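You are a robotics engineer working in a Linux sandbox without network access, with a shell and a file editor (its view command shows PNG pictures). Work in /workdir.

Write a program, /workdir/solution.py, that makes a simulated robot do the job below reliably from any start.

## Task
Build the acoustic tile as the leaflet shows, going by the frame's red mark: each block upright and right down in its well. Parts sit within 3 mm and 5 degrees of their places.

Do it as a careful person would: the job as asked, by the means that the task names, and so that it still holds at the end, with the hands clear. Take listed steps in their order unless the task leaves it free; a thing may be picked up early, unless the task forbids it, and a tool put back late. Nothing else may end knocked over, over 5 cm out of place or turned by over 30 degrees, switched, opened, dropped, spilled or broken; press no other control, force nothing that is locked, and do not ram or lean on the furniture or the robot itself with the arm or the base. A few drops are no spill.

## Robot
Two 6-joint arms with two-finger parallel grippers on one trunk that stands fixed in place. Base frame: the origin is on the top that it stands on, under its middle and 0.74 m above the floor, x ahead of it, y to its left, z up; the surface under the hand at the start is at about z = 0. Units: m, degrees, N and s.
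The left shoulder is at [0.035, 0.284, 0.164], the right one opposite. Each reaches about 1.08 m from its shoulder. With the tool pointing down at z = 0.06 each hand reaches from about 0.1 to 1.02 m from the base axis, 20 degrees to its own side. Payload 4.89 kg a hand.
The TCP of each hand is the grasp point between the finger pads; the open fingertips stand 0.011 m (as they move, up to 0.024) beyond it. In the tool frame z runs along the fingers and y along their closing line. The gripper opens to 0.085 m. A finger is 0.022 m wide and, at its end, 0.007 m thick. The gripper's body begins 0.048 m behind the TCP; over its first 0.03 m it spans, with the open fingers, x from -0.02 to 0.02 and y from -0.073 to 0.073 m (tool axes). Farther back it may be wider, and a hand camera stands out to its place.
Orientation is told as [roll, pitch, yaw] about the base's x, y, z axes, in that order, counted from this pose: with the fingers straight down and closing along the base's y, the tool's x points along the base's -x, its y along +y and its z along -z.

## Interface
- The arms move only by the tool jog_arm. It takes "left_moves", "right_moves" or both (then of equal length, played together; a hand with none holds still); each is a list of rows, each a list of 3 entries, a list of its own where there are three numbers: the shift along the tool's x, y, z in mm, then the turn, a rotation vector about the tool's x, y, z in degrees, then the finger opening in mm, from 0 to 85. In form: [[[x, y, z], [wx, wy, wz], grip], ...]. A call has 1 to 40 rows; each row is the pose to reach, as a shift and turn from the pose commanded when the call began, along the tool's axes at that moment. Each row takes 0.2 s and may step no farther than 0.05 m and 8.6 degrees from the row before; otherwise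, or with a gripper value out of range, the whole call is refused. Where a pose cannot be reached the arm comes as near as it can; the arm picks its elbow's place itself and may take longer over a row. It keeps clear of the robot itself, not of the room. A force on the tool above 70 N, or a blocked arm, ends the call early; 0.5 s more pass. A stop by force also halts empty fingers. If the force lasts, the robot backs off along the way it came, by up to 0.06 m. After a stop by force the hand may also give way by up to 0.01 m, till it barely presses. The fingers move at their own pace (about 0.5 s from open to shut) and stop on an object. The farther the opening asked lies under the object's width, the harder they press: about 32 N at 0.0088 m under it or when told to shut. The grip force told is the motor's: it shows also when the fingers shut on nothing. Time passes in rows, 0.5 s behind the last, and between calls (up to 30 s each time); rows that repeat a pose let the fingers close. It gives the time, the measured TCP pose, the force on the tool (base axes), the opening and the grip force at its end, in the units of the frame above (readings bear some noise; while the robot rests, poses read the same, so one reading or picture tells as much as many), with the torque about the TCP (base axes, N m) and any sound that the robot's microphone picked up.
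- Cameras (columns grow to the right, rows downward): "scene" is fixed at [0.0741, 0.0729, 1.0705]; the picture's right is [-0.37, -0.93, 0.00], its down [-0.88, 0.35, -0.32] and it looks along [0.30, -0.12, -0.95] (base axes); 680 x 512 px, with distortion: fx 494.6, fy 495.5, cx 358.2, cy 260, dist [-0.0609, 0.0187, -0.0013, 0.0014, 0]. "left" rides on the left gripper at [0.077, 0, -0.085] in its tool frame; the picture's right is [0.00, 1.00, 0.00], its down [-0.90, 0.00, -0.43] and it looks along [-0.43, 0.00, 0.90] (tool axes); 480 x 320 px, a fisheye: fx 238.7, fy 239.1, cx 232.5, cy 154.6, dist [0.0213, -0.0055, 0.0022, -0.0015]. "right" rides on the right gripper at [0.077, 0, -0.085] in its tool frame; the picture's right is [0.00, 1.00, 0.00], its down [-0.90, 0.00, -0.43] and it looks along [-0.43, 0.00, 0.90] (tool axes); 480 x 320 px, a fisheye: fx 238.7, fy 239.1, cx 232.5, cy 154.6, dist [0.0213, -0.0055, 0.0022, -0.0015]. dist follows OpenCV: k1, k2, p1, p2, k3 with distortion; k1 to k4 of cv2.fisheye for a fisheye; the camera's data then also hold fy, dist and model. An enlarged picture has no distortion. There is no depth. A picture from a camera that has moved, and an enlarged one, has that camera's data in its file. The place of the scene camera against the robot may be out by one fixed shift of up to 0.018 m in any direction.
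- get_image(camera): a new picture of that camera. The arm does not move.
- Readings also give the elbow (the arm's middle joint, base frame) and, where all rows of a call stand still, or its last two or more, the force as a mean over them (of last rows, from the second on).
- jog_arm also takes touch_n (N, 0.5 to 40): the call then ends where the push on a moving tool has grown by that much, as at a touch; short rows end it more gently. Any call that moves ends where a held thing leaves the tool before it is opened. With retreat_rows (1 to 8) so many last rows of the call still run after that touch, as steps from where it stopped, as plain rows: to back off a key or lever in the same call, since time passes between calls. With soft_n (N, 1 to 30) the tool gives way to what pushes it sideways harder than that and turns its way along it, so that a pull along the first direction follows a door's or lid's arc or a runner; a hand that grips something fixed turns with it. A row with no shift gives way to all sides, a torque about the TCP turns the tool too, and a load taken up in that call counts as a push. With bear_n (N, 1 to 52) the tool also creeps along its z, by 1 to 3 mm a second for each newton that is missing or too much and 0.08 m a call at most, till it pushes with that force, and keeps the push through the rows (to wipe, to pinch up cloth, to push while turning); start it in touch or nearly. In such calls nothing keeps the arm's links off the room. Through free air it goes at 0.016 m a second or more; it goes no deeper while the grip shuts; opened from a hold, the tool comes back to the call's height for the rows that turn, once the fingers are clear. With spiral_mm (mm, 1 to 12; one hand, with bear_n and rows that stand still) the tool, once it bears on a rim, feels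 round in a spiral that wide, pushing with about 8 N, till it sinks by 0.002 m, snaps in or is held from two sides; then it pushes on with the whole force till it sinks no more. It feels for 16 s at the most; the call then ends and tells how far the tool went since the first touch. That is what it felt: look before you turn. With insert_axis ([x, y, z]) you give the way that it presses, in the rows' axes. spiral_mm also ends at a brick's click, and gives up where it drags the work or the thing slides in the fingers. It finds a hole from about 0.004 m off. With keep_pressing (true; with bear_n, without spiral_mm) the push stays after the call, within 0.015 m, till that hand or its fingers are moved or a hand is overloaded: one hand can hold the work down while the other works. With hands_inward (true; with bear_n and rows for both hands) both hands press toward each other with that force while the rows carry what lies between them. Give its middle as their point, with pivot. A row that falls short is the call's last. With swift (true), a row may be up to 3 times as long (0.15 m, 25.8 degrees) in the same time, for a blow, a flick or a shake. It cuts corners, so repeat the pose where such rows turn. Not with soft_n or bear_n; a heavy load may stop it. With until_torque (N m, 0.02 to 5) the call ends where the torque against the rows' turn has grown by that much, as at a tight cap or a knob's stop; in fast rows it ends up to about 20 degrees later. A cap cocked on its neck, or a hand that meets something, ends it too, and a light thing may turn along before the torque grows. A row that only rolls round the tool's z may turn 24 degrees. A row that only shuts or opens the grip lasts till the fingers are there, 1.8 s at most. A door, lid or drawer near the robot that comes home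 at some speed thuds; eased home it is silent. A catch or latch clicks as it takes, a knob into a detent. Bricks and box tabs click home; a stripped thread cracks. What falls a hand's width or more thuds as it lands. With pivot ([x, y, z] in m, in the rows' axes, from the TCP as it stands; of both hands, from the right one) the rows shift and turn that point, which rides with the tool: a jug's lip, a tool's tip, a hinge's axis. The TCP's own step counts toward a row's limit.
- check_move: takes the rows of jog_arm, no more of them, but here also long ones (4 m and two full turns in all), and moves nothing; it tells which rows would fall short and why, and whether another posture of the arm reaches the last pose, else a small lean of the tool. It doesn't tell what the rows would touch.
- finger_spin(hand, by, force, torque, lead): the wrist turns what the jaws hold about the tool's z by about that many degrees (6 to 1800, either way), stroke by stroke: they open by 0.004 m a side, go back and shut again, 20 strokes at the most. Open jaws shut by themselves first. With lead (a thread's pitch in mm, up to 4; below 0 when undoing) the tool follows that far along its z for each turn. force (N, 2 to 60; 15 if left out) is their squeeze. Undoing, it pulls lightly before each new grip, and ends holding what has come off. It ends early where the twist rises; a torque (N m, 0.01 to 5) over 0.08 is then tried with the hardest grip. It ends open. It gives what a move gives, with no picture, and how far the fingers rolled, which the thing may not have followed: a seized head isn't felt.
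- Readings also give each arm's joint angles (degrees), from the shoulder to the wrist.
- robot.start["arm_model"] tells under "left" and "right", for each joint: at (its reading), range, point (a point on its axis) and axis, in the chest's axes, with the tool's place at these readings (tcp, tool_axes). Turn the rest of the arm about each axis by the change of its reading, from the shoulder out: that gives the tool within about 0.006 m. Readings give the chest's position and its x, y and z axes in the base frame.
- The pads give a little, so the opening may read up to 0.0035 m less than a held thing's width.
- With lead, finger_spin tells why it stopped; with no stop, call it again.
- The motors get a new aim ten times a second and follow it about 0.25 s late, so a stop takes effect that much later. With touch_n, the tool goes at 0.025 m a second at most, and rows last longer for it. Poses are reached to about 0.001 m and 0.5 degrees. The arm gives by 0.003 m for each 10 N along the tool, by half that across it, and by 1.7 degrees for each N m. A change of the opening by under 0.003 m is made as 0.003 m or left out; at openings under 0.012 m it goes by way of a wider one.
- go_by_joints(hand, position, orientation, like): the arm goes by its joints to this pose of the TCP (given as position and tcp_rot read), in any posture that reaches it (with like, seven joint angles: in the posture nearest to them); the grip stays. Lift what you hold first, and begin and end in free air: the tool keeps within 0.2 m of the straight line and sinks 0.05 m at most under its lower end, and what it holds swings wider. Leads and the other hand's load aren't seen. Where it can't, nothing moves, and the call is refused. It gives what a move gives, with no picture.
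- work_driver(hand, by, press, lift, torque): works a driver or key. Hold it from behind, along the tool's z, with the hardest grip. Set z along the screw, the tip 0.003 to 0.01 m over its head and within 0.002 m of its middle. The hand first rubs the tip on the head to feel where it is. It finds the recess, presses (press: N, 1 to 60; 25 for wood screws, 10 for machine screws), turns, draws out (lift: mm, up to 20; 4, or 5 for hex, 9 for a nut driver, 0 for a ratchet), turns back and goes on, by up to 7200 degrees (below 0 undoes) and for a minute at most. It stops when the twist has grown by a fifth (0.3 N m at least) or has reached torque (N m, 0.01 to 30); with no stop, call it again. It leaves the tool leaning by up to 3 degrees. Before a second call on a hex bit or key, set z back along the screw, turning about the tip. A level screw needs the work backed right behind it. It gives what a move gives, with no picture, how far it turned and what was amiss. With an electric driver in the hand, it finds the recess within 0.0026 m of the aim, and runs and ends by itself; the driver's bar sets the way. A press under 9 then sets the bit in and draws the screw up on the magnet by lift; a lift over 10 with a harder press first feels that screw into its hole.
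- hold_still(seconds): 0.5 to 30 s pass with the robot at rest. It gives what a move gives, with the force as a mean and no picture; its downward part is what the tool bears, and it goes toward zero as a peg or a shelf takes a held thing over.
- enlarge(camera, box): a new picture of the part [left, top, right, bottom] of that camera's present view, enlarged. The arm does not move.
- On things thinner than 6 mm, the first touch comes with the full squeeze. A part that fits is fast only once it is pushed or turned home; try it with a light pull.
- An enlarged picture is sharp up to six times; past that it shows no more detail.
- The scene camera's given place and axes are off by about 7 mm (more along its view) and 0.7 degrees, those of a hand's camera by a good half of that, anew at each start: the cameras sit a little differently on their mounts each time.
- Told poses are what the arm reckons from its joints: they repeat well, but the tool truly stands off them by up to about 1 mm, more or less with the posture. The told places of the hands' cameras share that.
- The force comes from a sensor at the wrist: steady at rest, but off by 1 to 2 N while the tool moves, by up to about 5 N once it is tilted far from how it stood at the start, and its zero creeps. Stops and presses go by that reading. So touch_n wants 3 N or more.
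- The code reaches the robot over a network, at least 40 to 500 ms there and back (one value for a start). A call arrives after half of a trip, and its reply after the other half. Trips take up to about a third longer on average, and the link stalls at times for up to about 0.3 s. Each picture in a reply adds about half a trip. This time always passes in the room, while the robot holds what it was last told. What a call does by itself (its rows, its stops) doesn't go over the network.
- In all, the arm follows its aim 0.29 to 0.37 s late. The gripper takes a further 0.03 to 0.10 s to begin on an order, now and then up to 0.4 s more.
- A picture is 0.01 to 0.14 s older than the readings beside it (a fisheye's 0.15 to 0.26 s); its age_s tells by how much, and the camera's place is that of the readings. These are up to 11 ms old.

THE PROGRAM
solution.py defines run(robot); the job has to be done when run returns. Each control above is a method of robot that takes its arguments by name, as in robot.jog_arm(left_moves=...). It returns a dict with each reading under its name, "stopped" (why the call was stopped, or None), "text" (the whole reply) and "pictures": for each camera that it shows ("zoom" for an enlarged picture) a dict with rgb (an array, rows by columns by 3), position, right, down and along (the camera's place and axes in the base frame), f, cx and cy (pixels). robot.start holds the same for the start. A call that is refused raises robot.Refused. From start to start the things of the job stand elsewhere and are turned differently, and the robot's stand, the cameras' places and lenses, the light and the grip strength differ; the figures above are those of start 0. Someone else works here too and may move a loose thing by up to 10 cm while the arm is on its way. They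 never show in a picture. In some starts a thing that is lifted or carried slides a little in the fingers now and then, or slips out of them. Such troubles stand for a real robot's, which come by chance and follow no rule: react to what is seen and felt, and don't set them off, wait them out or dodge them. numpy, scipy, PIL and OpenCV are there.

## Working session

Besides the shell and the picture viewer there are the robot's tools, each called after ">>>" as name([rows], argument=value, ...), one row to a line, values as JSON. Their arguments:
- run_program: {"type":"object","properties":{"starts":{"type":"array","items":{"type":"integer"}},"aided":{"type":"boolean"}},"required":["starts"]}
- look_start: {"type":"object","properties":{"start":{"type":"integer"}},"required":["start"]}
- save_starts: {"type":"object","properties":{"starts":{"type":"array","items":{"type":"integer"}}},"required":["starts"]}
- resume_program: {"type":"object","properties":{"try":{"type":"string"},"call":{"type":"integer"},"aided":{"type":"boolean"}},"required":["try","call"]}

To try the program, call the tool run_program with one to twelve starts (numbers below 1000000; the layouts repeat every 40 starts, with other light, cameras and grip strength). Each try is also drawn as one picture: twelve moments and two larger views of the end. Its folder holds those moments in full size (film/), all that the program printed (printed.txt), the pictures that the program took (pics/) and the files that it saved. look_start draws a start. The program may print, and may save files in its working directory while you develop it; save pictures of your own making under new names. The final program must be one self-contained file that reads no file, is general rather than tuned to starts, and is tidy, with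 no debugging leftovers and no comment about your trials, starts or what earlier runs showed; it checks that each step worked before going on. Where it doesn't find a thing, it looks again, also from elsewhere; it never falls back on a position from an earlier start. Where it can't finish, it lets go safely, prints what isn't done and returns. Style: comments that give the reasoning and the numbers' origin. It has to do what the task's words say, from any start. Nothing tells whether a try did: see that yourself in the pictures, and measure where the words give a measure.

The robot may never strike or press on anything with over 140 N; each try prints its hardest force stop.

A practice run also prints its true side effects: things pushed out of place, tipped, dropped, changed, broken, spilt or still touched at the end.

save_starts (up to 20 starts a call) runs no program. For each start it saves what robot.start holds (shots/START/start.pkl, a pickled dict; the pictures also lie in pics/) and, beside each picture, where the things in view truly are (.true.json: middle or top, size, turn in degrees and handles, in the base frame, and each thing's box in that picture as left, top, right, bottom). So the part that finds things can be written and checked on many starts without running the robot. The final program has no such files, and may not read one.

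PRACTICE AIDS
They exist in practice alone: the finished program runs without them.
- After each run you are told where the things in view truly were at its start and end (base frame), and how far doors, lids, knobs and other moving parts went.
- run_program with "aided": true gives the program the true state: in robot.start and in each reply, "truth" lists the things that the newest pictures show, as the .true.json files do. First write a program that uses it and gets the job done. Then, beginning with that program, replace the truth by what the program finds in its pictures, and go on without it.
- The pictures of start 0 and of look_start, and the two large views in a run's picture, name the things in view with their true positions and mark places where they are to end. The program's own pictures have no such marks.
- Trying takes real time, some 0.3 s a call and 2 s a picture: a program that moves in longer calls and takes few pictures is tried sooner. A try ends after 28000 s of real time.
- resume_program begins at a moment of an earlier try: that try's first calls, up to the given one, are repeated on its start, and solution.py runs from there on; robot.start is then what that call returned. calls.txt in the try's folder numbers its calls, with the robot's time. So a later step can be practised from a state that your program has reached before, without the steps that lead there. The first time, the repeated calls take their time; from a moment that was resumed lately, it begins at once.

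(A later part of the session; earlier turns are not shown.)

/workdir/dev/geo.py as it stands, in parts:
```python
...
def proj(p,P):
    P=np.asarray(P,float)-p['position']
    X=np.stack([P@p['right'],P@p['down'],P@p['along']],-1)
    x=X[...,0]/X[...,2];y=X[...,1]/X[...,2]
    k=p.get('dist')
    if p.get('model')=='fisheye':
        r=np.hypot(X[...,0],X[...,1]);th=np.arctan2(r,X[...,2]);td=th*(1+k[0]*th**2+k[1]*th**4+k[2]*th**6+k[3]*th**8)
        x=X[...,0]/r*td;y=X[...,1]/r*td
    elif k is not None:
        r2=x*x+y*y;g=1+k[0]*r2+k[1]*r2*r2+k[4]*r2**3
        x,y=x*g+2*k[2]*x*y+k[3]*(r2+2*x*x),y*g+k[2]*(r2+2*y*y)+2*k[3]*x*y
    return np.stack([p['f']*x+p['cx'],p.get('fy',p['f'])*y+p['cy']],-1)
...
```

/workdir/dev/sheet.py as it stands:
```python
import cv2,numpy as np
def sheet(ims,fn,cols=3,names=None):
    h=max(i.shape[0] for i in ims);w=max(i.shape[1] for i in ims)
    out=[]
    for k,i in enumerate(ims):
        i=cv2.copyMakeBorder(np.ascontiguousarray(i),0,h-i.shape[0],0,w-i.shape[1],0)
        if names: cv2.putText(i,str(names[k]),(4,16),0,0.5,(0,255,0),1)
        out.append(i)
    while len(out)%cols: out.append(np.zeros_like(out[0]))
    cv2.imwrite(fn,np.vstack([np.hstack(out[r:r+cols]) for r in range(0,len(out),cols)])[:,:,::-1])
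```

View /tmp/a.png

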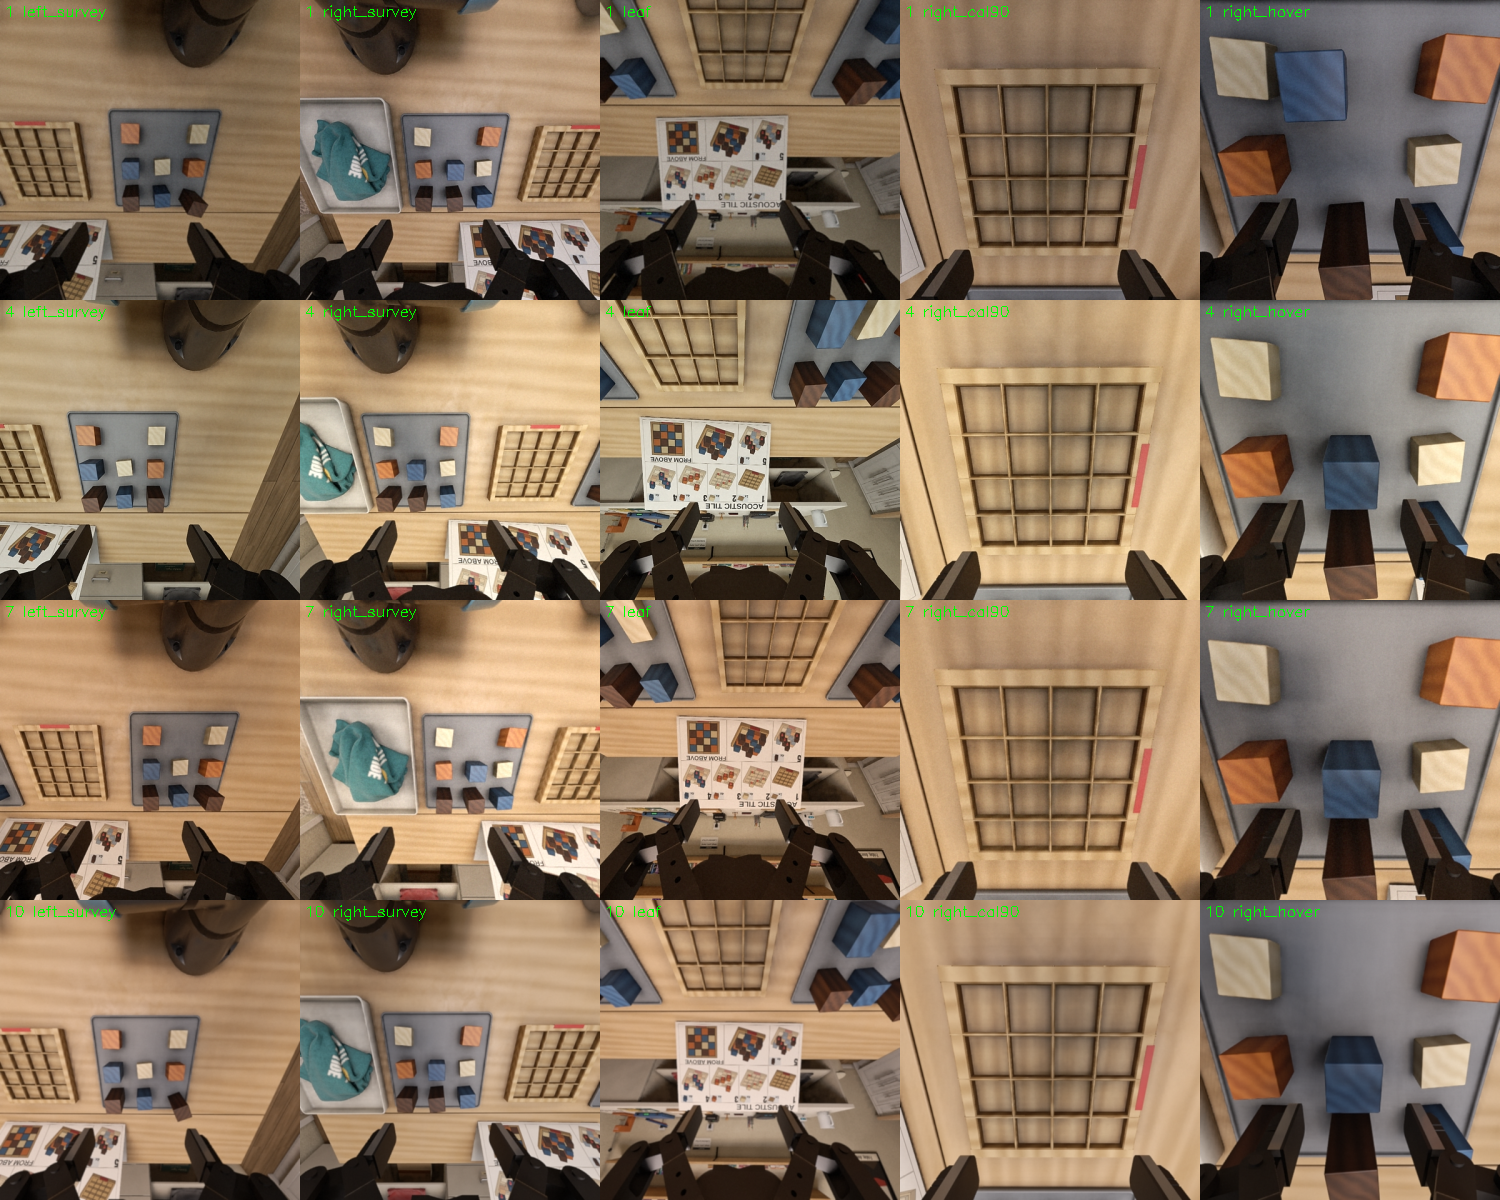

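View /tmp/b.png

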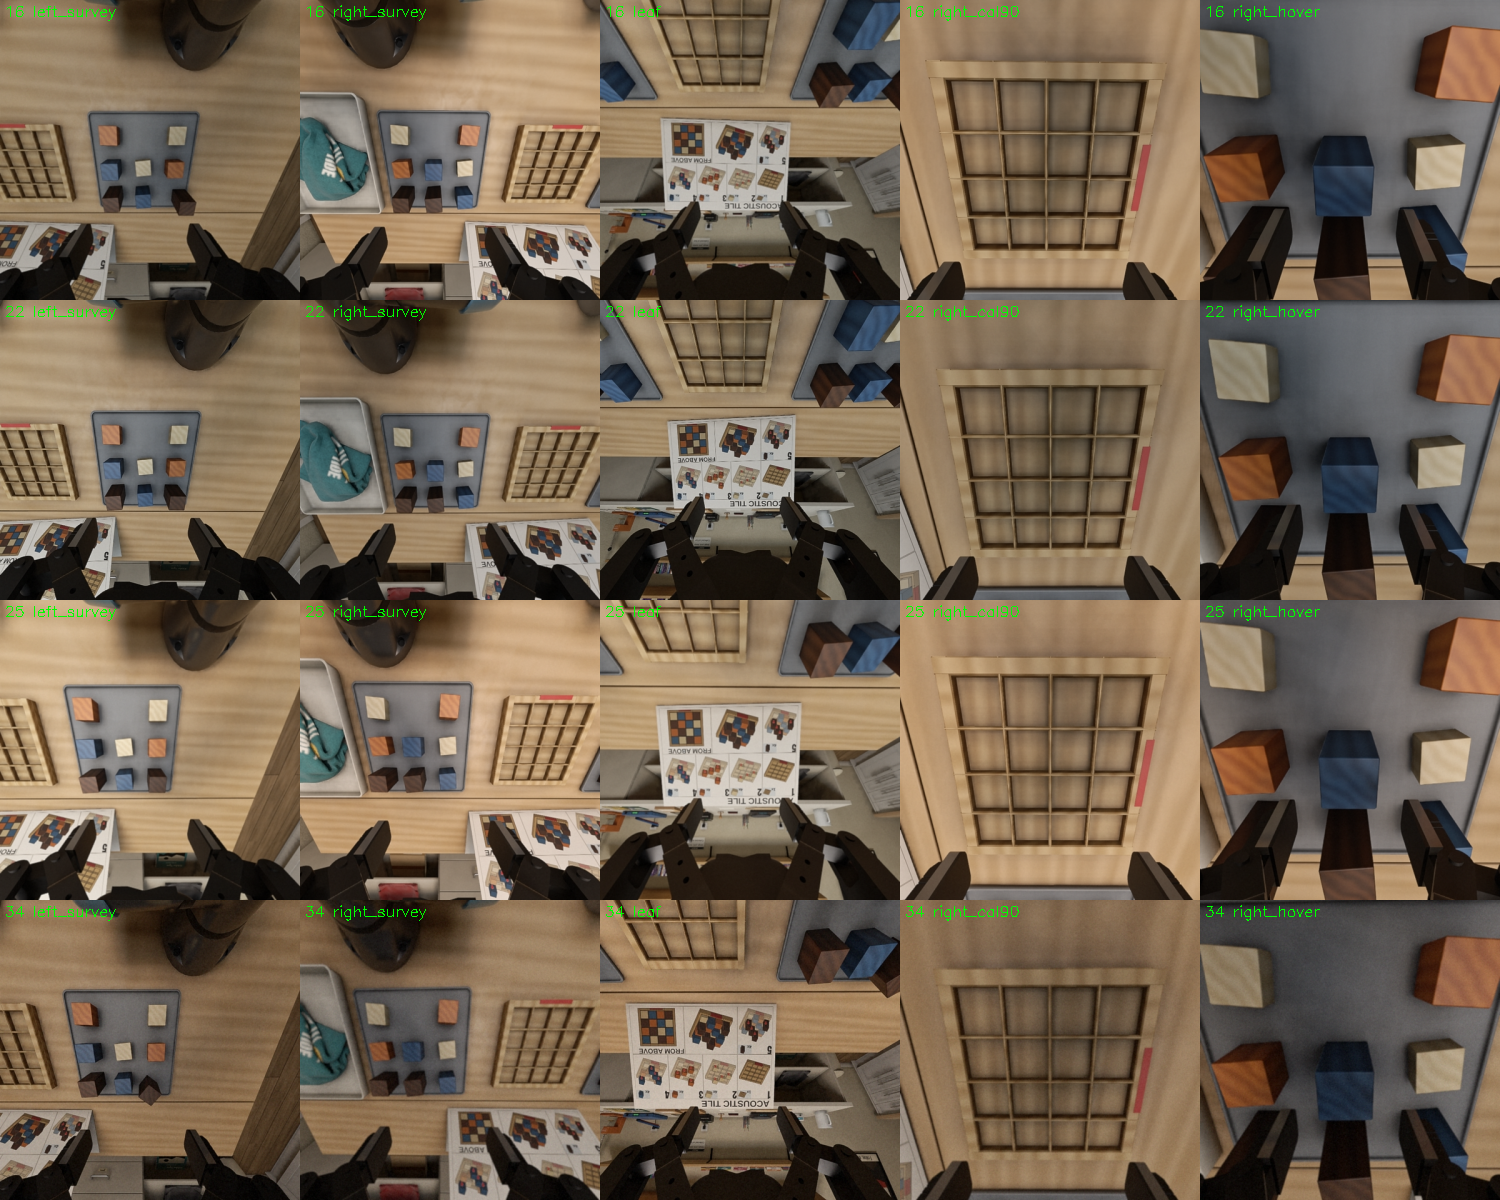

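```bash
mkdir -p /workdir/src; cd /workdir; cat > src/10_core.py <<'E'
# ---------------------------------------------------------------- geometry

def turn(vector):
    """Rotation matrix (or matrices) of a rotation vector in degrees."""
    return Rotation.from_rotvec(vector, degrees=True).as_matrix()


def turn_z(angle):
    return turn(np.multiply.outer(angle, UP))


def angle_between(a, b):
    """The angle in degrees between two orientations."""
    return np.degrees(Rotation.from_matrix(a.T @ b).magnitude())


def heading(vector):
    return np.degrees(np.arctan2(vector[1], vector[0]))


def lattice(*ticks):
    """All combinations of the ticks, one to a row."""
    return np.stack(np.meshgrid(*ticks, indexing="ij"), -1).reshape(-1, len(ticks))


class Pose:
    """A place and three axes (the matrix's columns); a @ b is b, told in a's axes."""

    def __init__(self, at=(0, 0, 0), axes=np.eye(3)):
        self.at, self.axes = np.array(at, float), np.array(axes, float)

    def __matmul__(self, other):
        return Pose(self.out(other.at), self.axes @ other.axes)

    def inverse(self):
        return Pose(-self.at @ self.axes, self.axes.T)

    def out(self, points):
        return np.asarray(points) @ self.axes.T + self.at

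    def into(self, points):
        return (np.asarray(points) - self.at) @ self.axes

    def shifted(self, by):
        return Pose(self.at + by, self.axes)

    def nudged(self, by):
        """Shifted by by[:3] (m) and turned in place by by[3:] (degrees), in the outer axes."""
        return Pose(self.at + by[:3], turn(by[3:]) @ self.axes)

    @property
    def tilt(self):
        """Degrees between its z and the plumb line, either way up."""
        return np.degrees(np.arccos(min(1.0, abs(self.axes[2, 2]))))


class Box:
    """A cuboid: a block (then it has a kind), a part of the hand or another obstacle."""

    def __init__(self, pose, size, kind=None):
        self.pose, self.half, self.kind = pose, np.array(size, float) / 2, kind

    def at(self, pose):
        return Box(pose, 2 * self.half, self.kind)

    def carried(self, pose):
        return self.at(pose @ self.pose)

    def corners(self):
        return self.pose.out(CORNERS * self.half)

    def skin(self, pitch=0.008):
        """Points all over its faces, no farther apart than the pitch."""
        points = lattice(*[np.linspace(-h, h, int(np.ceil(2 * h / pitch)) + 1) for h in self.half])
        return self.pose.out(points[(np.abs(points) >= self.half - 1e-9).any(1)])

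    def distance(self, points):
        """Distance of points from the surface; below 0 inside."""
        over = np.abs(self.pose.into(points)) - self.half
        return np.linalg.norm(np.maximum(over, 0), axis=-1) + np.minimum(over.max(-1), 0)

    def hides(self, eye, points, grow=0.0):
        """Which of the points lie behind it, seen from the eye."""
        start = self.pose.into(eye)
        ray = self.pose.into(points) - start + 1e-12
        a, b = (-self.half - grow - start) / ray, (self.half + grow - start) / ray
        enter, leave = np.minimum(a, b).max(-1), np.maximum(a, b).min(-1)
        return (enter < leave) & (enter < 1) & (leave > 0)


def span(low, high):
    """The box between two corners."""
    return Box(Pose(np.add(low, high) / 2), np.abs(np.subtract(high, low)))


def block(kind, pose=Pose()):
    return Box(pose, (SIDE, SIDE, HEIGHT[kind]), kind)


def fingertip(gap):
    """How far the fingertips stand beyond the TCP. The pads swing on 57.5 mm links: this gives
    the maker's 11 mm (open) and 24 mm (shut)."""
    return np.sqrt(0.0575 ** 2 - (gap / 2 - 0.0055) ** 2) - 0.033


def hand_boxes(gap):
    """The hand in its own axes at this opening, as measured with the other hand's camera."""
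    tip, y = fingertip(gap), gap / 2
    boxes = [span((-0.02, -0.043, -0.095), (0.02, 0.043, -0.048)),       # palm
             span((-0.038, -0.038, -0.20), (0.038, 0.038, -0.095)),      # wrist
             span((-0.054, -0.018, -0.12), (-0.03, 0.018, -0.083)),      # connector
             span((0.038, -0.015, -0.125), (0.093, 0.015, -0.095)),      # camera and its bracket
             span((0.062, -0.015, -0.095), (0.093, 0.015, -0.087))]
    for s in (1, -1):
        boxes += [span((-0.011, s * y, tip - 0.006), (0.011, s * (y + 0.007), tip)),            # fingertip
                  span((-0.011, s * y, tip - 0.038), (0.011, s * (y + 0.013), tip - 0.006)),    # finger
                  span((-0.02, s * y, -0.095), (0.02, s * max(y + 0.033, 0.068), tip - 0.038))]  # linkage
    return boxes


# ---------------------------------------------------------------- pictures and edge fitting

class Picture:
    """An enlarged (so undistorted) picture of a hand camera, with the hand as it stood."""

    def __init__(self, data, tool, gap, mount=Pose()):
        self.rgb = np.asarray(data["rgb"], np.float32)
        axes = Rotation.from_matrix(np.column_stack([data["right"], data["down"], data["along"]]))
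        self.told = Pose(data["position"], axes.as_matrix())
        self.camera = self.told @ mount
        self.f, self.middle = data["f"], np.array([data["cx"], data["cy"]])
        self.tool = tool
        self.hand = [box.carried(tool) for box in hand_boxes(gap) if box.pose.at[2] > -0.09]
        self.smooth = cv2.GaussianBlur(self.rgb, (0, 0), 0.7)

    def project(self, points, camera=None):
        local = (camera or self.camera).into(points)
        return self.f * local[..., :2] / np.maximum(local[..., 2:], 1e-3) + self.middle

    def rays(self, pixels):
        flat = (np.asarray(pixels, float) - self.middle) / self.f
        return np.concatenate([flat, np.ones_like(flat[..., :1])], -1) @ self.camera.axes.T

    def on_plane(self, pixels, z):
        rays = self.rays(pixels)
        return self.camera.at + rays * ((z - self.camera.at[2]) / np.minimum(rays[..., 2:], -1e-3))

    def scale(self, points):
        """Pixels to the metre at these points."""
        return self.f / np.maximum(self.camera.into(points)[..., 2], 0.02)

    def inside(self, pixels, margin=2):
        return ((pixels > margin) & (pixels < np.array(self.rgb.shape[1::-1]) - 1 - margin)).all(-1)

    def sees(self, points, others=(), margin=2):
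        seen = self.inside(self.project(points), margin)
        for box in self.hand:
            seen &= ~box.hides(self.camera.at, points, 0.0015)
        for box in others:
            seen &= ~box.hides(self.camera.at, points, -0.0004)
        return seen


def sample(image, pixels):
    """The image's values at any array of (column, row) places."""
    flat = np.asarray(pixels, np.float32).reshape(-1, 2)
    count = len(flat)
    grid = np.zeros((count // 1024 + 1, 1024, 2), np.float32)      # remap wants short sides
    grid.reshape(-1, 2)[:count] = flat
    values = cv2.remap(image, grid, None, cv2.INTER_LINEAR, borderMode=cv2.BORDER_REPLICATE)
    return values.reshape((-1,) + image.shape[2:])[:count].reshape(np.shape(pixels)[:-1] + image.shape[2:])


def pieces(start, end, count, dark=(0, 0, 0), weight=1.0):
    """An edge, cut up. A row: middle, half length along it, way to its darker side (0: either), weight."""
    start, end = np.array(start, float), np.array(end, float)
    step = (end - start) * 0.88 / count          # the corners themselves are left out
    return [np.r_[(start + end) / 2 + (k - (count - 1) / 2) * step, step / 2, dark, weight] for k in range(count)]


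def box_edges(box, eye, weight=1.0, above=-np.inf):
    """The edges of the faces that are turned to the eye."""
    local, rows = box.pose.into(eye), []
    for k in range(3):
        i, j = (k + 1) % 3, (k + 2) % 3
        for si, sj in ((1, 1), (1, -1), (-1, 1), (-1, -1)):
            if si * local[i] > box.half[i] or sj * local[j] > box.half[j]:
                ends = np.zeros((2, 3))
                ends[:, i], ends[:, j], ends[:, k] = si * box.half[i], sj * box.half[j], (-box.half[k], box.half[k])
                rows += pieces(*box.pose.out(ends), max(2, round(box.half[k] / 0.007)), weight=weight)
    rows = np.reshape(rows, (-1, 10))
    return rows[rows[:, 2] > above]


def match_edges(picture, pose, edges, others, reach):
    """Looks for each visible piece of edge up to reach (m) to either side of where the pose puts it.
    Gives the pieces, their normals in the picture, the places found, their offsets (m) and contrast."""
    middle, half = pose.out(edges[:, :3]), edges[:, 3:6] @ pose.axes.T
    seen = picture.sees(np.stack([middle - half, middle + half]), others, 4).all(0)
    edges, middle, half = edges[seen], middle[seen], half[seen]
    at = picture.project(middle)
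    along = (picture.project(middle + half) - picture.project(middle - half)) / 2
    length = np.linalg.norm(along, axis=1)
    normal = along[:, ::-1] * (1, -1) / np.maximum(length, 1e-6)[:, None]
    scale = picture.scale(middle)
    wide = np.maximum(reach * scale, 1.6)                          # under that the blur rules
    steps = np.linspace(-1, 1, 2 * int(min(wide.max(initial=1), 20) * 1.5) + 3)
    spots = (at[:, None, None] + np.linspace(-1, 1, 7)[:, None] * along[:, None, None]
             + (wide[:, None] * steps)[..., None, None] * normal[:, None, None])
    one_side = sample(picture.smooth, spots + normal[:, None, None]).mean(2)
    other_side = sample(picture.smooth, spots - normal[:, None, None]).mean(2)
    change = one_side - other_side
    darker = np.sign(((picture.project(middle + 1e-3 * edges[:, 6:9] @ pose.axes.T) - at) * normal).sum(1).round(6))
    step = np.where(darker[:, None] != 0, -darker[:, None] * change.mean(2), np.sqrt((change ** 2).mean(2)))
    # Contrast is told against the local brightness, so that edges between dark faces count too.
    contrast = step / ((one_side + other_side).mean(2) / 2 + 25)
    peak = (step[:, 1:-1] >= step[:, :-2]) & (step[:, 1:-1] > step[:, 2:])
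    merit = peak * np.sqrt(np.clip(contrast[:, 1:-1], 0, 0.4)) * (1 - 0.4 * steps[1:-1] ** 2)
    rows, best = np.arange(len(edges)), merit.argmax(1) + 1
    before, top, after = step[rows, best - 1], step[rows, best], step[rows, best + 1]
    between = np.clip((after - before) / np.maximum(2 * (2 * top - before - after), 1e-6), -0.5, 0.5)
    offset = wide * (steps[best] + between * (steps[1] - steps[0]))
    found = np.where(merit.max(1) > 0, contrast[rows, best], 0)
    keep = length > 1.2                                            # not those seen end on
    return edges[keep], normal[keep], (at + offset[:, None] * normal)[keep], (offset / scale)[keep], found[keep]


def settle(residuals, start, steps, rounds=3):
    """Gauss-Newton with Cauchy weights. residuals(x) gives (measured, prior), both in sigmas."""
    x = np.array(start, float)
    for _ in range(rounds):
        measured, prior = residuals(x)
        now = np.r_[measured, prior]
        slopes = np.stack([np.concatenate(residuals(x + step)) - now for step in np.diag(steps)], 1)
        weights = np.r_[1 / (1 + measured ** 2), np.ones(len(prior))]
        x -= steps * np.linalg.solve(slopes.T * weights @ slopes + 1e-9 * np.eye(len(x)), slopes.T * weights @ now)
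    return x


def edge_misses(picture, pose, match, reach, camera=None):
    edges, normal, target, _, contrast = match
    middle = pose.out(edges[:, :3])
    miss = ((picture.project(middle, camera) - target) * normal).sum(1)
    sigma = np.maximum(0.35 * reach * picture.scale(middle), 0.5)
    return miss / sigma * edges[:, 9] * np.clip(contrast / CLEAR_EDGE - 0.4, 0, 1)


def fit(pictures, pose, model, spread, reaches=(0.006, 0.003, 0.0015)):
    """Moves a model from the pose till its edges lie on those of the pictures.
    model(pose, picture) gives its edges in its own axes and the boxes that may hide them. spread is
    how far it may be off (x, y, z in m; turns in degrees; 0: not at all), in the base's axes.
    Gives the pose, the share of the visible edge pieces that are there, and their number."""
    spread = np.array(spread, float)
    free, x = np.flatnonzero(spread), np.zeros(np.count_nonzero(spread))

    def posed(values):
        by = np.zeros(6)
        by[free] = values
        return pose.nudged(by)

    def matches(reach):
        return [match_edges(p, posed(x), *model(posed(x), p), reach) for p in pictures]

    for reach in reaches:
        found = matches(reach)

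        def residuals(values):
            now = posed(values)
            return (np.concatenate([edge_misses(p, now, m, reach) for p, m in zip(pictures, found)]),
                    values / spread[free])
        x = settle(residuals, x, np.where(free < 3, 1e-5, 1e-2))
    there = np.concatenate([(m[4] > CLEAR_EDGE) & (np.abs(m[3]) < np.maximum(0.001, 1.1 / p.scale(pose.at)))
                            for p, m in zip(pictures, matches(0.0015))])
    return posed(x), there.sum() / max(len(there), 1), len(there)
E
cat > src/00_head.py <<'E'
import cv2
import numpy as np
from scipy.spatial.transform import Rotation
SIDE = 0.040
HEIGHT = {"cream": 0.030, "orange": 0.050, "blue": 0.070, "brown": 0.090}
UP = np.array([0.0, 0.0, 1.0])
DOWN = np.diag([-1.0, 1.0, -1.0])
CORNERS = np.array([(x, y, z) for x in (-1, 1) for y in (-1, 1) for z in (-1, 1)], float)
CLEAR_EDGE = 0.05
E
cat > dev/t1.py <<'E'
import pickle,sys;sys.path.insert(0,'dev')
exec(open('src/00_head.py').read());exec(open('src/10_core.py').read())
from sheet import sheet
def tool(e): return Pose(e['p'],Rotation.from_euler('xyz',e['rot'],degrees=True).as_matrix()@DOWN)
def wall_edges(g,eye,pic,pose):
    pitch,w,z1,z0=g;rows=[]
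    for i in range(4):
      for j in range(4):
        c=np.array([(i-1.5)*pitch,(j-1.5)*pitch,0])
        for n in ([1,0,0],[-1,0,0],[0,1,0],[0,-1,0]):
            n=np.array(n,float);t=np.cross(UP,n);m=c+n*w
            lean=(m-eye)@n/(eye[2]-z1)
            if lean*(z1-z0)*pic.scale(pose.out(m))>3.5 and lean<2:
                side=abs((m-eye)@t)/(eye[2]-z1)*(z1-z0)
                rows+=pieces(m-t*w+z1*UP,m+t*w+z1*UP,2,-UP)
                sh=t*np.sign((m-eye)@t)*side
                rows+=pieces(m-t*(w-side/2)+sh/2+z0*UP,m+t*(w-side/2)+sh/2+z0*UP,2,UP)
    return np.array(rows)
S=[1,4,7,10,16,22,25,34]
for s in S:
    log=pickle.load(open(f'runs/007_start{s}/log.pkl','rb'))
    d=np.array(log['truth'][0]['centre'])-[0.34,0.31,0.02];c=np.array([0.34,0,0])+d
    for side in ('left','right'):
        pics=[Picture(log[f'{side}_cal{y}']['pic'],tool(log[f'{side}_cal{y}']),0.085) for y in (0,90,-90)]
        g0=np.array([0.044,0.0205,0.028,0.0158])
        model=lambda pose,p:(wall_edges(g0,pose.into(p.camera.at),p,pose),[])
        poses=[fit([p],Pose(c),model,[.02,.02,.005,1,1,3],(0.012,0.008,0.004,0.002,0.0015)) for p in pics]
        ms=[match_edges(p,q[0],*model(q[0],p),0.0015) for p,q in zip(pics,poses)]
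        def res(x):
            mount=Pose(x[:3],turn(x[3:6]));fr=Pose(c).nudged([x[6],x[7],0,0,0,x[8]])
            out=[]
            for p,m in zip(pics,ms):
                e=m[0].copy();e[:,2]+=np.where(e[:,2]>0.02,0,x[9]);
                ax=np.argmin(np.abs(e[:,3:5]),1);r=np.arange(len(e));v=e[r,ax]
                cell=np.round(v/0.044-0.5)+0.5
                e[r,ax]+=np.sign(v-cell*0.044)*x[10]
                out.append(edge_misses(p,fr,(e,)+m[1:],0.001,p.told@mount))
            return np.concatenate(out),x[:6]/[.01,.01,.01,1,1,1]
        x=settle(res,np.zeros(11),np.array([1e-5]*3+[1e-2]*3+[1e-5,1e-5,1e-2,1e-5,1e-5]),12)
        mount=Pose(x[:3],turn(x[3:6]))
        print(s,side,[round(q[1],2) for q in poses],'t(tool)',np.round((DOWN.T@pics[0].told.axes@x[:3])*1000,1),'r',np.round(x[3:6],2),'frame',np.round(x[6:8]*1000,1),round(x[8],2),'dz0,dw',np.round(x[9:]*1000,2),'rms',np.round(res(x)[0].std()*0.5,2))
E
python3 dev/t1.py
```

```text
1 left [np.float64(0.86), np.float64(0.97), np.float64(0.93)] t(tool) [-5.2  1.4  7. ] r [-0.1   0.05  0.04] frame [0.5 0.5] -0.24 dz0,dw [ 0.44 -0.04] rms 0.55
1 right [np.float64(0.99), np.float64(0.98), np.float64(0.86)] t(tool) [-1.5  3.2 -5. ] r [ 0.44 -0.13 -0.22] frame [ 0.3 -1.1] 0.2 dz0,dw [ 0.43 -0.08] rms 0.26
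4 left [np.float64(1.0), np.float64(1.0), np.float64(1.0)] t(tool) [-0.8  0.2  5. ] r [-0.16  0.16  0.11] frame [-0.2  0.1] -0.33 dz0,dw [ 0.37 -0.2 ] rms 0.18
4 right [np.float64(0.96), np.float64(1.0), np.float64(0.96)] t(tool) [-0.8 -1.5 -4. ] r [ 0.18  0.14 -0.07] frame [-0.  -0.2] 0.24 dz0,dw [0.41 0.01] rms 0.24
7 left [np.float64(0.98), np.float64(0.99), np.float64(0.94)] t(tool) [ 0.4  2.9 -2. ] r [-0.27 -0.04 -0.06] frame [ 0.2 -0. ] 0.06 dz0,dw [ 0.45 -0.  ] rms 0.2
7 right [np.float64(0.95), np.float64(1.0), np.float64(0.88)] t(tool) [ 1.4 -1.5  2.8] r [ 0.27  0.08 -0.09] frame [ 0.7 -1.2] -0.08 dz0,dw [ 0.25 -0.09] rms 0.51
10 left [np.float64(0.95), np.float64(0.95), np.float64(0.9)] t(tool) [4.3 0.5 0.1] r [ 0.32 -0.27 -0.51] frame [ 0.7 -0.3] 0.32 dz0,dw [-0.43  0.28] rms 0.51
10 right [np.float64(0.9), np.float64(0.94), np.float64(0.86)] t(tool) [-2.1 -2.1  0.8] r [ 0.41 -0.03 -0.04] frame [ 1.3 -0.6] 0.11 dz0,dw [0.3  0.08] rms 0.52
16 left [np.float64(0.98), np.float64(0.98), np.float64(0.89)] t(tool) [-1.1 -1.2  4.4] r [-0.11  0.38  0.05] frame [ 0.3 -0.5] 0.03 dz0,dw [ 0.25 -0.04] rms 0.44
16 right [np.float64(0.93), np.float64(0.95), np.float64(0.96)] t(tool) [-1.3  1.9  7.5] r [-0.11  0.55 -0.27] frame [ 0.2 -0.5] 0.07 dz0,dw [ 0.45 -0.09] rms 0.32
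22 left [np.float64(0.98), np.float64(0.99), np.float64(0.94)] t(tool) [-2.5 -2.9 -3. ] r [-0.15 -0.02 -0.18] frame [ 0.1 -0.1] 0.08 dz0,dw [ 0.37 -0.14] rms 0.31
22 right [np.float64(0.99), np.float64(1.0), np.float64(0.89)] t(tool) [ 1.2 -0.4 -2.1] r [0.16 0.04 0.04] frame [-0.3 -0.6] 0.02 dz0,dw [ 0.4  -0.01] rms 0.23
25 left [np.float64(0.96), np.float64(0.99), np.float64(0.98)] t(tool) [-3.2 -2.4 -1.4] r [ 0.06  0.34 -0.24] frame [-0.2 -0.3] 0.46 dz0,dw [0.26 0.12] rms 0.46
25 right [np.float64(0.99), np.float64(1.0), np.float64(0.93)] t(tool) [-5.8 -0.1  4.2] r [0.05 0.24 0.01] frame [ 0.1 -0.7] -0.06 dz0,dw [ 0.54 -0.14] rms 0.24
34 left [np.float64(0.98), np.float64(0.96), np.float64(0.92)] t(tool) [4.2 1.3 3.3] r [0.38 0.1  0.11] frame [ 0.1 -0.6] 0.04 dz0,dw [ 0.4  -0.02] rms 0.39
34 right [np.float64(0.9), np.float64(0.9), np.float64(0.87)] t(tool) [-2.2  1.4  3.9] r [ 0.86 -0.37  0.02] frame [-1.2 -0.3] -0.27 dz0,dw [-1.38  0.35] rms 0.59
```

```bash
cd /workdir; sed -i '/^S=\[/,$d' dev/t1.py; cp dev/t1.py dev/t1lib.py; cat >> dev/t1.py <<'E'
np.set_printoptions(suppress=True,linewidth=200)
S=[1,4,7,10,16,22,25,34]
for s in S:
    log=pickle.load(open(f'runs/007_start{s}/log.pkl','rb'))
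    d=np.array(log['truth'][0]['centre'])-[0.34,0.31,0.02];c=np.array([0.34,0,0])+d
    for side in ('left','right'):
        es=[log[f'{side}_cal{y}'] for y in (0,90,-90)]
        pics=[Picture(e['pic'],tool(e),0.085) for e in es]
        g0=np.array([0.044,0.0205,0.028,0.016])
        model=lambda pose,p:(wall_edges(g0,pose.into(p.camera.at),p,pose),[])
        poses=[fit([p],Pose(c),model,[.02,.02,.02,2,2,3],(0.012,0.008,0.004,0.002,0.0015,0.0015)) for p in pics]
        out=''
        for p,q in zip(pics,poses):
            m=p.told.inverse()@Pose(c)@q[0].inverse()@p.told
            mm=match_edges(p,q[0],*model(q[0],p),0.0015)
            out+=f" | {q[1]:.2f} {mm[3].std()*1000:.2f} t{np.round(DOWN.T@pics[0].told.axes@m.at*1000,1)} r{np.round(Rotation.from_matrix(DOWN.T@pics[0].told.axes@m.axes@pics[0].told.axes.T@DOWN).as_rotvec(degrees=True),2)}"
        print(s,side[0],out)
E
python3 dev/t1.py
```

```text
1 l  | 0.85 0.49 t[-4.8  0.9  7.1] r[ 0.01 -0.04 -0.22] | 0.96 0.28 t[-5.1  1.2  6.9] r[-0.16 -0.01 -0.27] | 0.91 0.45 t[-5.6  0.6  7.1] r[-0.09 -0.14 -0.18]
1 r  | 0.98 0.27 t[-1.1  4.4 -5.2] r[0.18 0.45 0.03] | 0.95 0.26 t[-2.8  3.5 -5.1] r[0.18 0.48 0.06] | 0.85 0.48 t[-1.2  3.1 -5.2] r[0.22 0.59 0.06]
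4 l  | 1.00 0.12 t[-1.5 -0.1  4.4] r[-0.16 -0.03 -0.27] | 1.00 0.11 t[-1.7 -0.2  4.5] r[-0.16  0.05 -0.31] | 1.00 0.14 t[-1.1 -0.2  4.3] r[-0.24 -0.09 -0.28]
4 r  | 0.96 0.27 t[-1.2 -1.2 -3.9] r[-0.13  0.27  0.11] | 1.00 0.13 t[-1.5 -1.5 -3.9] r[-0.13  0.29  0.08] | 0.96 0.27 t[ 0.  -0.6 -3.8] r[0.01 0.03 0.18]
7 l  | 0.98 0.22 t[ 0.3  3.2 -2. ] r[ 0.12 -0.23  0.02] | 0.99 0.18 t[ 0.4  2.7 -1.8] r[-0.06 -0.29  0.03] | 0.94 0.34 t[-0.2  3.4 -2.1] r[ 0.18 -0.11  0.01]
7 r  | 0.95 0.37 t[ 3.  -0.1  2.9] r[ 0.01  0.1  -0.11] | 1.00 0.12 t[-0.1 -0.5  2.6] r[ 0.04  0.33 -0.17] | 0.82 0.51 t[ 3.1 -1.9  2.8] r[ 0.    0.17 -0.16]
10 l  | 0.93 0.38 t[5.8 0.8 0.7] r[ 0.41  0.11 -0.03] | 0.95 0.39 t[5.8 0.8 0.5] r[ 0.29 -0.07 -0.11] | 0.85 0.53 t[6.  0.1 1. ] r[ 0.44 -0.01 -0.02]
10 r  | 0.92 0.38 t[-1.6 -1.5  1.2] r[0.02 0.52 0.03] | 0.93 0.39 t[-2.3 -1.2  1.1] r[-0.07  0.33  0.02] | 0.85 0.51 t[-0.9 -3.1  1.3] r[0.07 0.27 0.16]
16 l  | 0.99 0.30 t[-1.4 -0.8  4.1] r[-0.4   0.04 -0.09] | 0.96 0.29 t[-1.2 -1.3  4.4] r[-0.47 -0.23 -0.08] | 0.88 0.41 t[-0.6 -0.2  4.3] r[-0.1  -0.1  -0.08]
16 r  | 0.93 0.36 t[-1.2  1.7  7.4] r[-0.51 -0.06 -0.42] | 0.94 0.33 t[-2.1  2.5  7.2] r[-0.3  -0.06 -0.41] | 0.95 0.30 t[-1.2  1.5  7.4] r[-0.46  0.   -0.41]
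22 l  | 0.98 0.23 t[-2.7 -2.3 -3.3] r[ 0.2  -0.04 -0.06] | 0.99 0.20 t[-3.3 -2.7 -3.5] r[ 0.12 -0.02 -0.13] | 0.94 0.33 t[-2.6 -2.3 -3.3] r[ 0.17 -0.11 -0.01]
22 r  | 0.99 0.20 t[ 1.   1.  -2.1] r[0.12 0.18 0.01] | 1.00 0.14 t[ 0.7 -0.7 -2. ] r[-0.06  0.15  0.04] | 0.89 0.43 t[ 1.4 -0.5 -2. ] r[-0.14  0.25  0.1 ]
25 l  | 0.96 0.30 t[-3.4 -1.8 -1. ] r[-0.17  0.04  0.08] | 0.99 0.28 t[-2.5 -1.8 -1. ] r[-0.17 -0.14  0.11] | 0.96 0.34 t[-2.2 -2.7 -0.9] r[-0.42 -0.06  0.1 ]
25 r  | 0.99 0.20 t[-6.1  0.2  4.1] r[-0.3   0.15 -0.21] | 1.00 0.13 t[-6.4  0.3  3.8] r[-0.13  0.05 -0.12] | 0.92 0.38 t[-6.2 -0.2  3.8] r[-0.21  0.32 -0.13]
34 l  | 0.96 0.30 t[5.1 1.7 3.5] r[-0.21  0.23  0.07] | 0.96 0.28 t[3.6 1.3 3.4] r[-0.15  0.39  0.04] | 0.92 0.39 t[4.1 1.6 3.2] r[-0.07  0.53  0.17]
34 r  | 0.88 0.47 t[-2.   1.7  3.8] r[ 0.45  0.5  -0.15] | 0.90 0.51 t[1.  1.  4.7] r[ 0.48  0.04 -0.03] | 0.85 0.51 t[-0.6  2.7  3.8] r[ 0.42  0.6  -0.03]
```

```bash
cd /workdir; cp dev/t1lib.py dev/t2.py; cat >> dev/t2.py <<'E'
ims=[]
for s,side,y in ((1,'left',-90),(34,'right',90)):
    log=pickle.load(open(f'runs/007_start{s}/log.pkl','rb'))
    d=np.array(log['truth'][0]['centre'])-[0.34,0.31,0.02];c=np.array([0.34,0,0])+d
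    e=log[f'{side}_cal{y}'];p=Picture(e['pic'],tool(e),0.085)
    g0=np.array([0.044,0.0205,0.028,0.016])
    model=lambda pose,p:(wall_edges(g0,pose.into(p.camera.at),p,pose),[])
    q=fit([p],Pose(c),model,[.02,.02,.02,2,2,3],(0.012,0.008,0.004,0.002,0.0015,0.0015))
    mm=match_edges(p,q[0],*model(q[0],p),0.002)
    K=4;x0,y0=90,130
    im=cv2.resize(e['pic']['rgb'][y0:y0+260,x0:x0+190],None,fx=K,fy=K,interpolation=cv2.INTER_CUBIC)
    T=lambda u:tuple(np.round((u-[x0,y0]+0.5)*K-0.5).astype(int).tolist())
    for ed,t in zip(mm[0],mm[2]):
        cv2.circle(im,T(p.project(q[0].out(ed[:3]))),2,(0,255,0),-1);cv2.circle(im,T(t),1,(255,0,0),-1)
    ims.append(im)
sheet(ims,'/tmp/a.png',2)
E
python3 dev/t2.py
```

```text
(no output)
```

View /tmp/a.png

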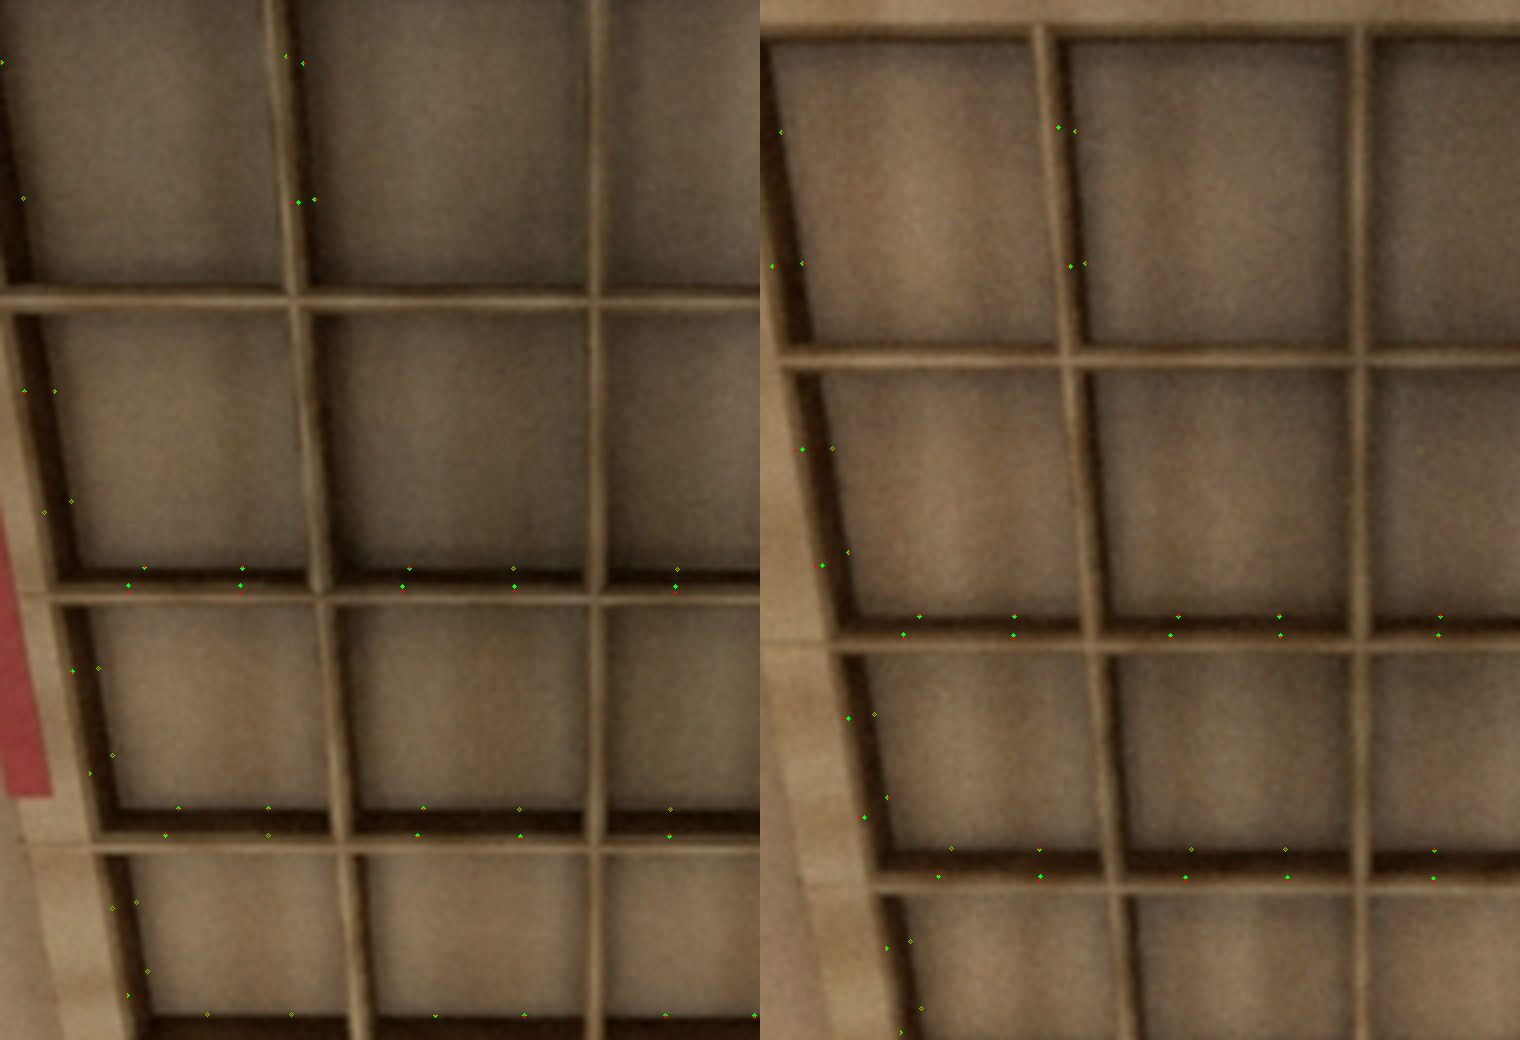

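```bash
cd /workdir; cat >> src/00_head.py <<'E'
PITCH, WELL, FLOOR, BEVEL, RIM, FRAME = 0.044, 0.041, 0.016, 0.028, 0.030, 0.200
MARK = (-0.1003, -0.0923, 0.035)
CELLS = [(row, column) for row in range(4) for column in range(4)]
E
cat > src/20_frame.py <<'E'
# ---------------------------------------------------------------- the frame

def well_middle(cell):
    """In the frame's axes: x leads away from the red mark, y to the left, z up from the table."""
    return np.array([(cell[0] - 1.5) * PITCH, (cell[1] - 1.5) * PITCH, 0.0])


def seated(kind, cell):
    """A block right down in a well, in the frame's axes."""
    return block(kind, Pose(well_middle(cell) + (FLOOR + HEIGHT[kind] / 2) * UP))


def frame_model(filled, others=()):
    """The model for fit(): the walls of the empty wells, the red mark and the seated blocks."""
    inside = [seated(kind, cell) for cell, kind in filled.items()]

    def model(pose, picture):
        eye, rows = pose.into(picture.camera.at), []
        scale = picture.scale(pose.out([well_middle(cell) for cell in CELLS]))
        for cell, pixels in zip(CELLS, scale):
            for out in () if cell in filled else np.array([(1, 0, 0), (-1, 0, 0), (0, 1, 0), (0, -1, 0)]):
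                wall, along = well_middle(cell) + out * WELL / 2, np.cross(UP, out)
                slant = (wall - eye) * (BEVEL - FLOOR) / (eye[2] - BEVEL)
                if slant @ out * pixels > 3.5 and slant @ out < WELL * 0.6:
                    # A wall is darker than the bevel over it and the floor before it. Where the bevel
                    # ends to the eye depends on the light, so the wall's foot counts for more; one
                    # end of the foot lies behind the next wall.
                    ends = np.array([-WELL / 2, WELL / 2])
                    foot = np.clip(ends + slant @ along, *ends)
                    rows += pieces(*(wall + np.outer(ends, along) + BEVEL * UP), 2, -UP, 0.6)
                    rows += pieces(*(wall + np.outer(foot, along) + FLOOR * UP), 2, UP)
        outer, inner, half = MARK
        rows += pieces((inner, -half, RIM), (inner, half, RIM), 4)
        for y in (-half, half):
            rows += pieces((outer, y, RIM), (inner, y, RIM), 1)
        edges = [np.reshape(rows, (-1, 10))] + [box_edges(b, eye, 0.7, RIM + 0.004) for b in inside]
        return np.concatenate(edges), [b.carried(pose) for b in inside] + list(others)
    return model


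def redness(rgb):
    """About 0 for the woods, 0.1 for orange and brown tops, 0.2 to 0.4 for the mark."""
    return (rgb[..., 0] - 2 * rgb[..., 1] + rgb[..., 2]) / (rgb.sum(-1) + 30)


def find_frame(picture, filled, others=()):
    """Tries each red bar of the mark's size, with the frame on either side of it. None if none fits."""
    step, best = 0.0015, (None, 0.0)
    ticks = np.arange(-0.42, 0.42, step)
    ground = np.c_[lattice(ticks, ticks) + picture.camera.at[:2], np.full(len(ticks) ** 2, RIM)]
    pixels = picture.project(ground)
    red = (redness(sample(picture.smooth, pixels)) * picture.inside(pixels)).reshape(len(ticks), -1)
    for level in (0.2, 0.12):
        count, labels, stats, _ = cv2.connectedComponentsWithStats((red > level).astype(np.uint8))
        for k in np.flatnonzero(np.abs(stats[:, 4] * step ** 2 - 0.0011) < 0.0009):
            points = ground[labels.ravel() == k]
            middle = points.mean(0)
            _, extent, axes = np.linalg.svd(points - middle, full_matrices=False)
            length, width = extent[:2] * np.sqrt(12 / len(points))
            if not (0.05 < length < 0.09 and width < 0.025):
                continue
            for yaw in heading(axes[0]) + np.array([90, -90]):
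                guess = Pose(middle - RIM * UP, turn_z(yaw)) @ Pose((-(MARK[0] + MARK[1]) / 2, 0, 0))
                pose, share, seen = fit([picture], guess, frame_model(filled, others),
                                        (0.02, 0.02, 0.004, 0, 0, 5), (0.014, 0.01, 0.006, 0.003, 0.002))
                if seen >= 30 and share > max(best[1], 0.65):
                    best = Pose(pose.at * (1, 1, 0), pose.axes), share
        if best[0] is not None:
            break
    return best[0]


def calibrate(pictures, frame, filled):
    """Where a hand camera truly sits, from views of the frame with the hand turned different ways:
    the mount's error turns with the hand and the frame does not. Gives (mount, frame), or None."""
    model, found = frame_model(filled), []
    for picture in pictures:
        pose, share, seen = fit([picture], frame, model, (0.02, 0.02, 0.01, 1, 1, 3),
                                (0.014, 0.01, 0.006, 0.003, 0.0015))
        if share < 0.65 or seen < 40:
            return None
        found.append(match_edges(picture, pose, *model(pose, picture), 0.0015))

    def unpack(x):
        return Pose().nudged(x[:6]), frame.nudged(np.r_[x[6:8], 0, 0, 0, x[8]])

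    def residuals(x):
        mount, pose = unpack(x)
        misses = [edge_misses(p, pose, m, 0.004, p.told @ mount) for p, m in zip(pictures, found)]
        # The mounts are out by about 4 mm and 0.4 degrees. Neighbouring pieces of edge share their
        # errors, so this knowledge gets a high weight against them.
        return np.concatenate(misses), x[:6] / (0.004, 0.004, 0.004, 0.3, 0.3, 0.3)
    x = settle(residuals, np.zeros(9), np.array([1e-5] * 3 + [1e-2] * 3 + [1e-5, 1e-5, 1e-2]), 12)
    # Views that disagree by more than the arm's own millimetre mean that the frame was moved meanwhile.
    return unpack(x) if np.percentile(np.abs(residuals(x)[0]), 80) < 0.7 else None
E
cat > dev/lib.py <<'E'
import pickle,sys,glob,time;sys.path.insert(0,'/workdir/dev')
for f in sorted(glob.glob('/workdir/src/[0-9]*.py')): exec(compile(open(f).read(),f,'exec'))
from sheet import sheet
np.set_printoptions(suppress=True,linewidth=200)
def tool(e): return Pose(e['p'],Rotation.from_euler('xyz',e['rot'],degrees=True).as_matrix()@DOWN)
def tbox(t): return block(t['name'].split()[0],Pose(t['centre'],turn_z(t['yaw'])))
S=[1,4,7,10,16,22,25,34]
def load(s):
    log=pickle.load(open(f'/workdir/runs/007_start{s}/log.pkl','rb'))
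    d=np.array(log['truth'][0]['centre'])-[0.34,0.31,0.02]
    return log,np.array([0.34,0,0])+d
def draw(p,boxes,K=1,col=(0,255,0),im=None):
    if im is None: im=cv2.resize(p.rgb.astype(np.uint8),None,fx=K,fy=K,interpolation=cv2.INTER_CUBIC)
    for b in boxes:
        e=box_edges(b,p.camera.at)
        for r in e:
            u=(p.project(np.array([r[:3]-r[3:6]*.7,r[:3]+r[3:6]*.7]))+.5)*K-.5
            if np.abs(u).max()<5000: cv2.line(im,tuple((u[0]*16).astype(int).tolist()),tuple((u[1]*16).astype(int).tolist()),col,1,cv2.LINE_AA,4)
    return im
E
cat > dev/t3.py <<'E'
exec(open('/workdir/dev/lib.py').read())
M={};rows=[]
for s in S:
    log,c=load(s)
    t=time.time();p=Picture(log['mid']['pic'],tool(log['mid']),0.085);f=find_frame(p,{})
    print(s,'find',np.round((f.at-c)*1000,1),round(heading(f.axes[:,0]),2),round(time.time()-t,2))
    for side in ('left','right'):
        es=[log[f'{side}_cal{y}'] for y in (0,90,-90)]
        pics=[Picture(e['pic'],tool(e),0.085) for e in es]
        t=time.time();m,fr=calibrate(pics,f,{});M[s,side]=(m.at,m.axes)
        pics=[Picture(e['pic'],tool(e),0.085,m) for e in es]
        per=[fit([p],fr,frame_model({}),(.01,.01,0,0,0,2)) for p in pics]
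        print('   ',side,np.round(m.at*1000,1),np.round(Rotation.from_matrix(m.axes).as_rotvec(degrees=True),2),[(np.round((q[0].at-c)[:2]*1000,1).tolist(),round(float(q[1]),2)) for q in per],round(time.time()-t,2))
        errs=[]
        for n in ('survey','tray','hover'):
            e=log[f'{side}_{n}'];p=Picture(e['pic'],tool(e),0.058 if n=='hover' else 0.085,m)
            B=[tbox(t) for t in e['truth'] if 'block' in t['name']]
            for b in B:
                o=[x for x in B if x is not b]
                if not p.sees(b.corners()[1::2],o).all(): continue
                q=fit([p],b.pose,lambda pose,p:(box_edges(block(b.kind),pose.into(p.camera.at)),o),(.01,.01,.004,0,0,5))
                errs.append(np.r_[(q[0].at-b.pose.at)*1000,q[1]])
                b=b.at(q[0])
                for ax,sg in ((2,1),(0,1),(0,-1),(1,1),(1,-1)):
                    v=b.pose.into(p.camera.at);v=v-np.eye(3)[ax]*sg*b.half[ax]
                    if v[ax]*sg/np.linalg.norm(v)<0.2: continue
                    g=lattice(*[[sg] if k==ax else np.linspace(-.6,.6,4) for k in range(3)])*b.half
                    g=b.pose.out(g);ok=p.sees(g,o)
                    if ok.sum()>8: rows.append((s,side,n,b.kind,ax==2,np.median(sample(p.smooth,p.project(g[ok])),0),np.percentile(p.rgb.mean(2),75)))
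        errs=np.array(errs);print('       blocks',len(errs),np.round(errs.mean(0),2),np.round(errs.std(0),2),errs[:,3].min().round(2))
        p=pics[0];g=fr.out(lattice(np.linspace(-.095,.095,40),[-.094,.094],[RIM]));w=np.median(sample(p.smooth,p.project(g)),0);M[s,side,'w']=w;print('       wood',w.round())
pickle.dump((M,rows),open('dev/mounts.pkl','wb'))
E
python3 dev/t3.py
```

```text
Traceback (most recent call last):
  File "/workdir/dev/t3.py", line 6, in <module>
    print(s,'find',np.round((f.at-c)*1000,1),round(heading(f.axes[:,0]),2),round(time.time()-t,2))
                             ^^^^
AttributeError: 'NoneType' object has no attribute 'at'
```

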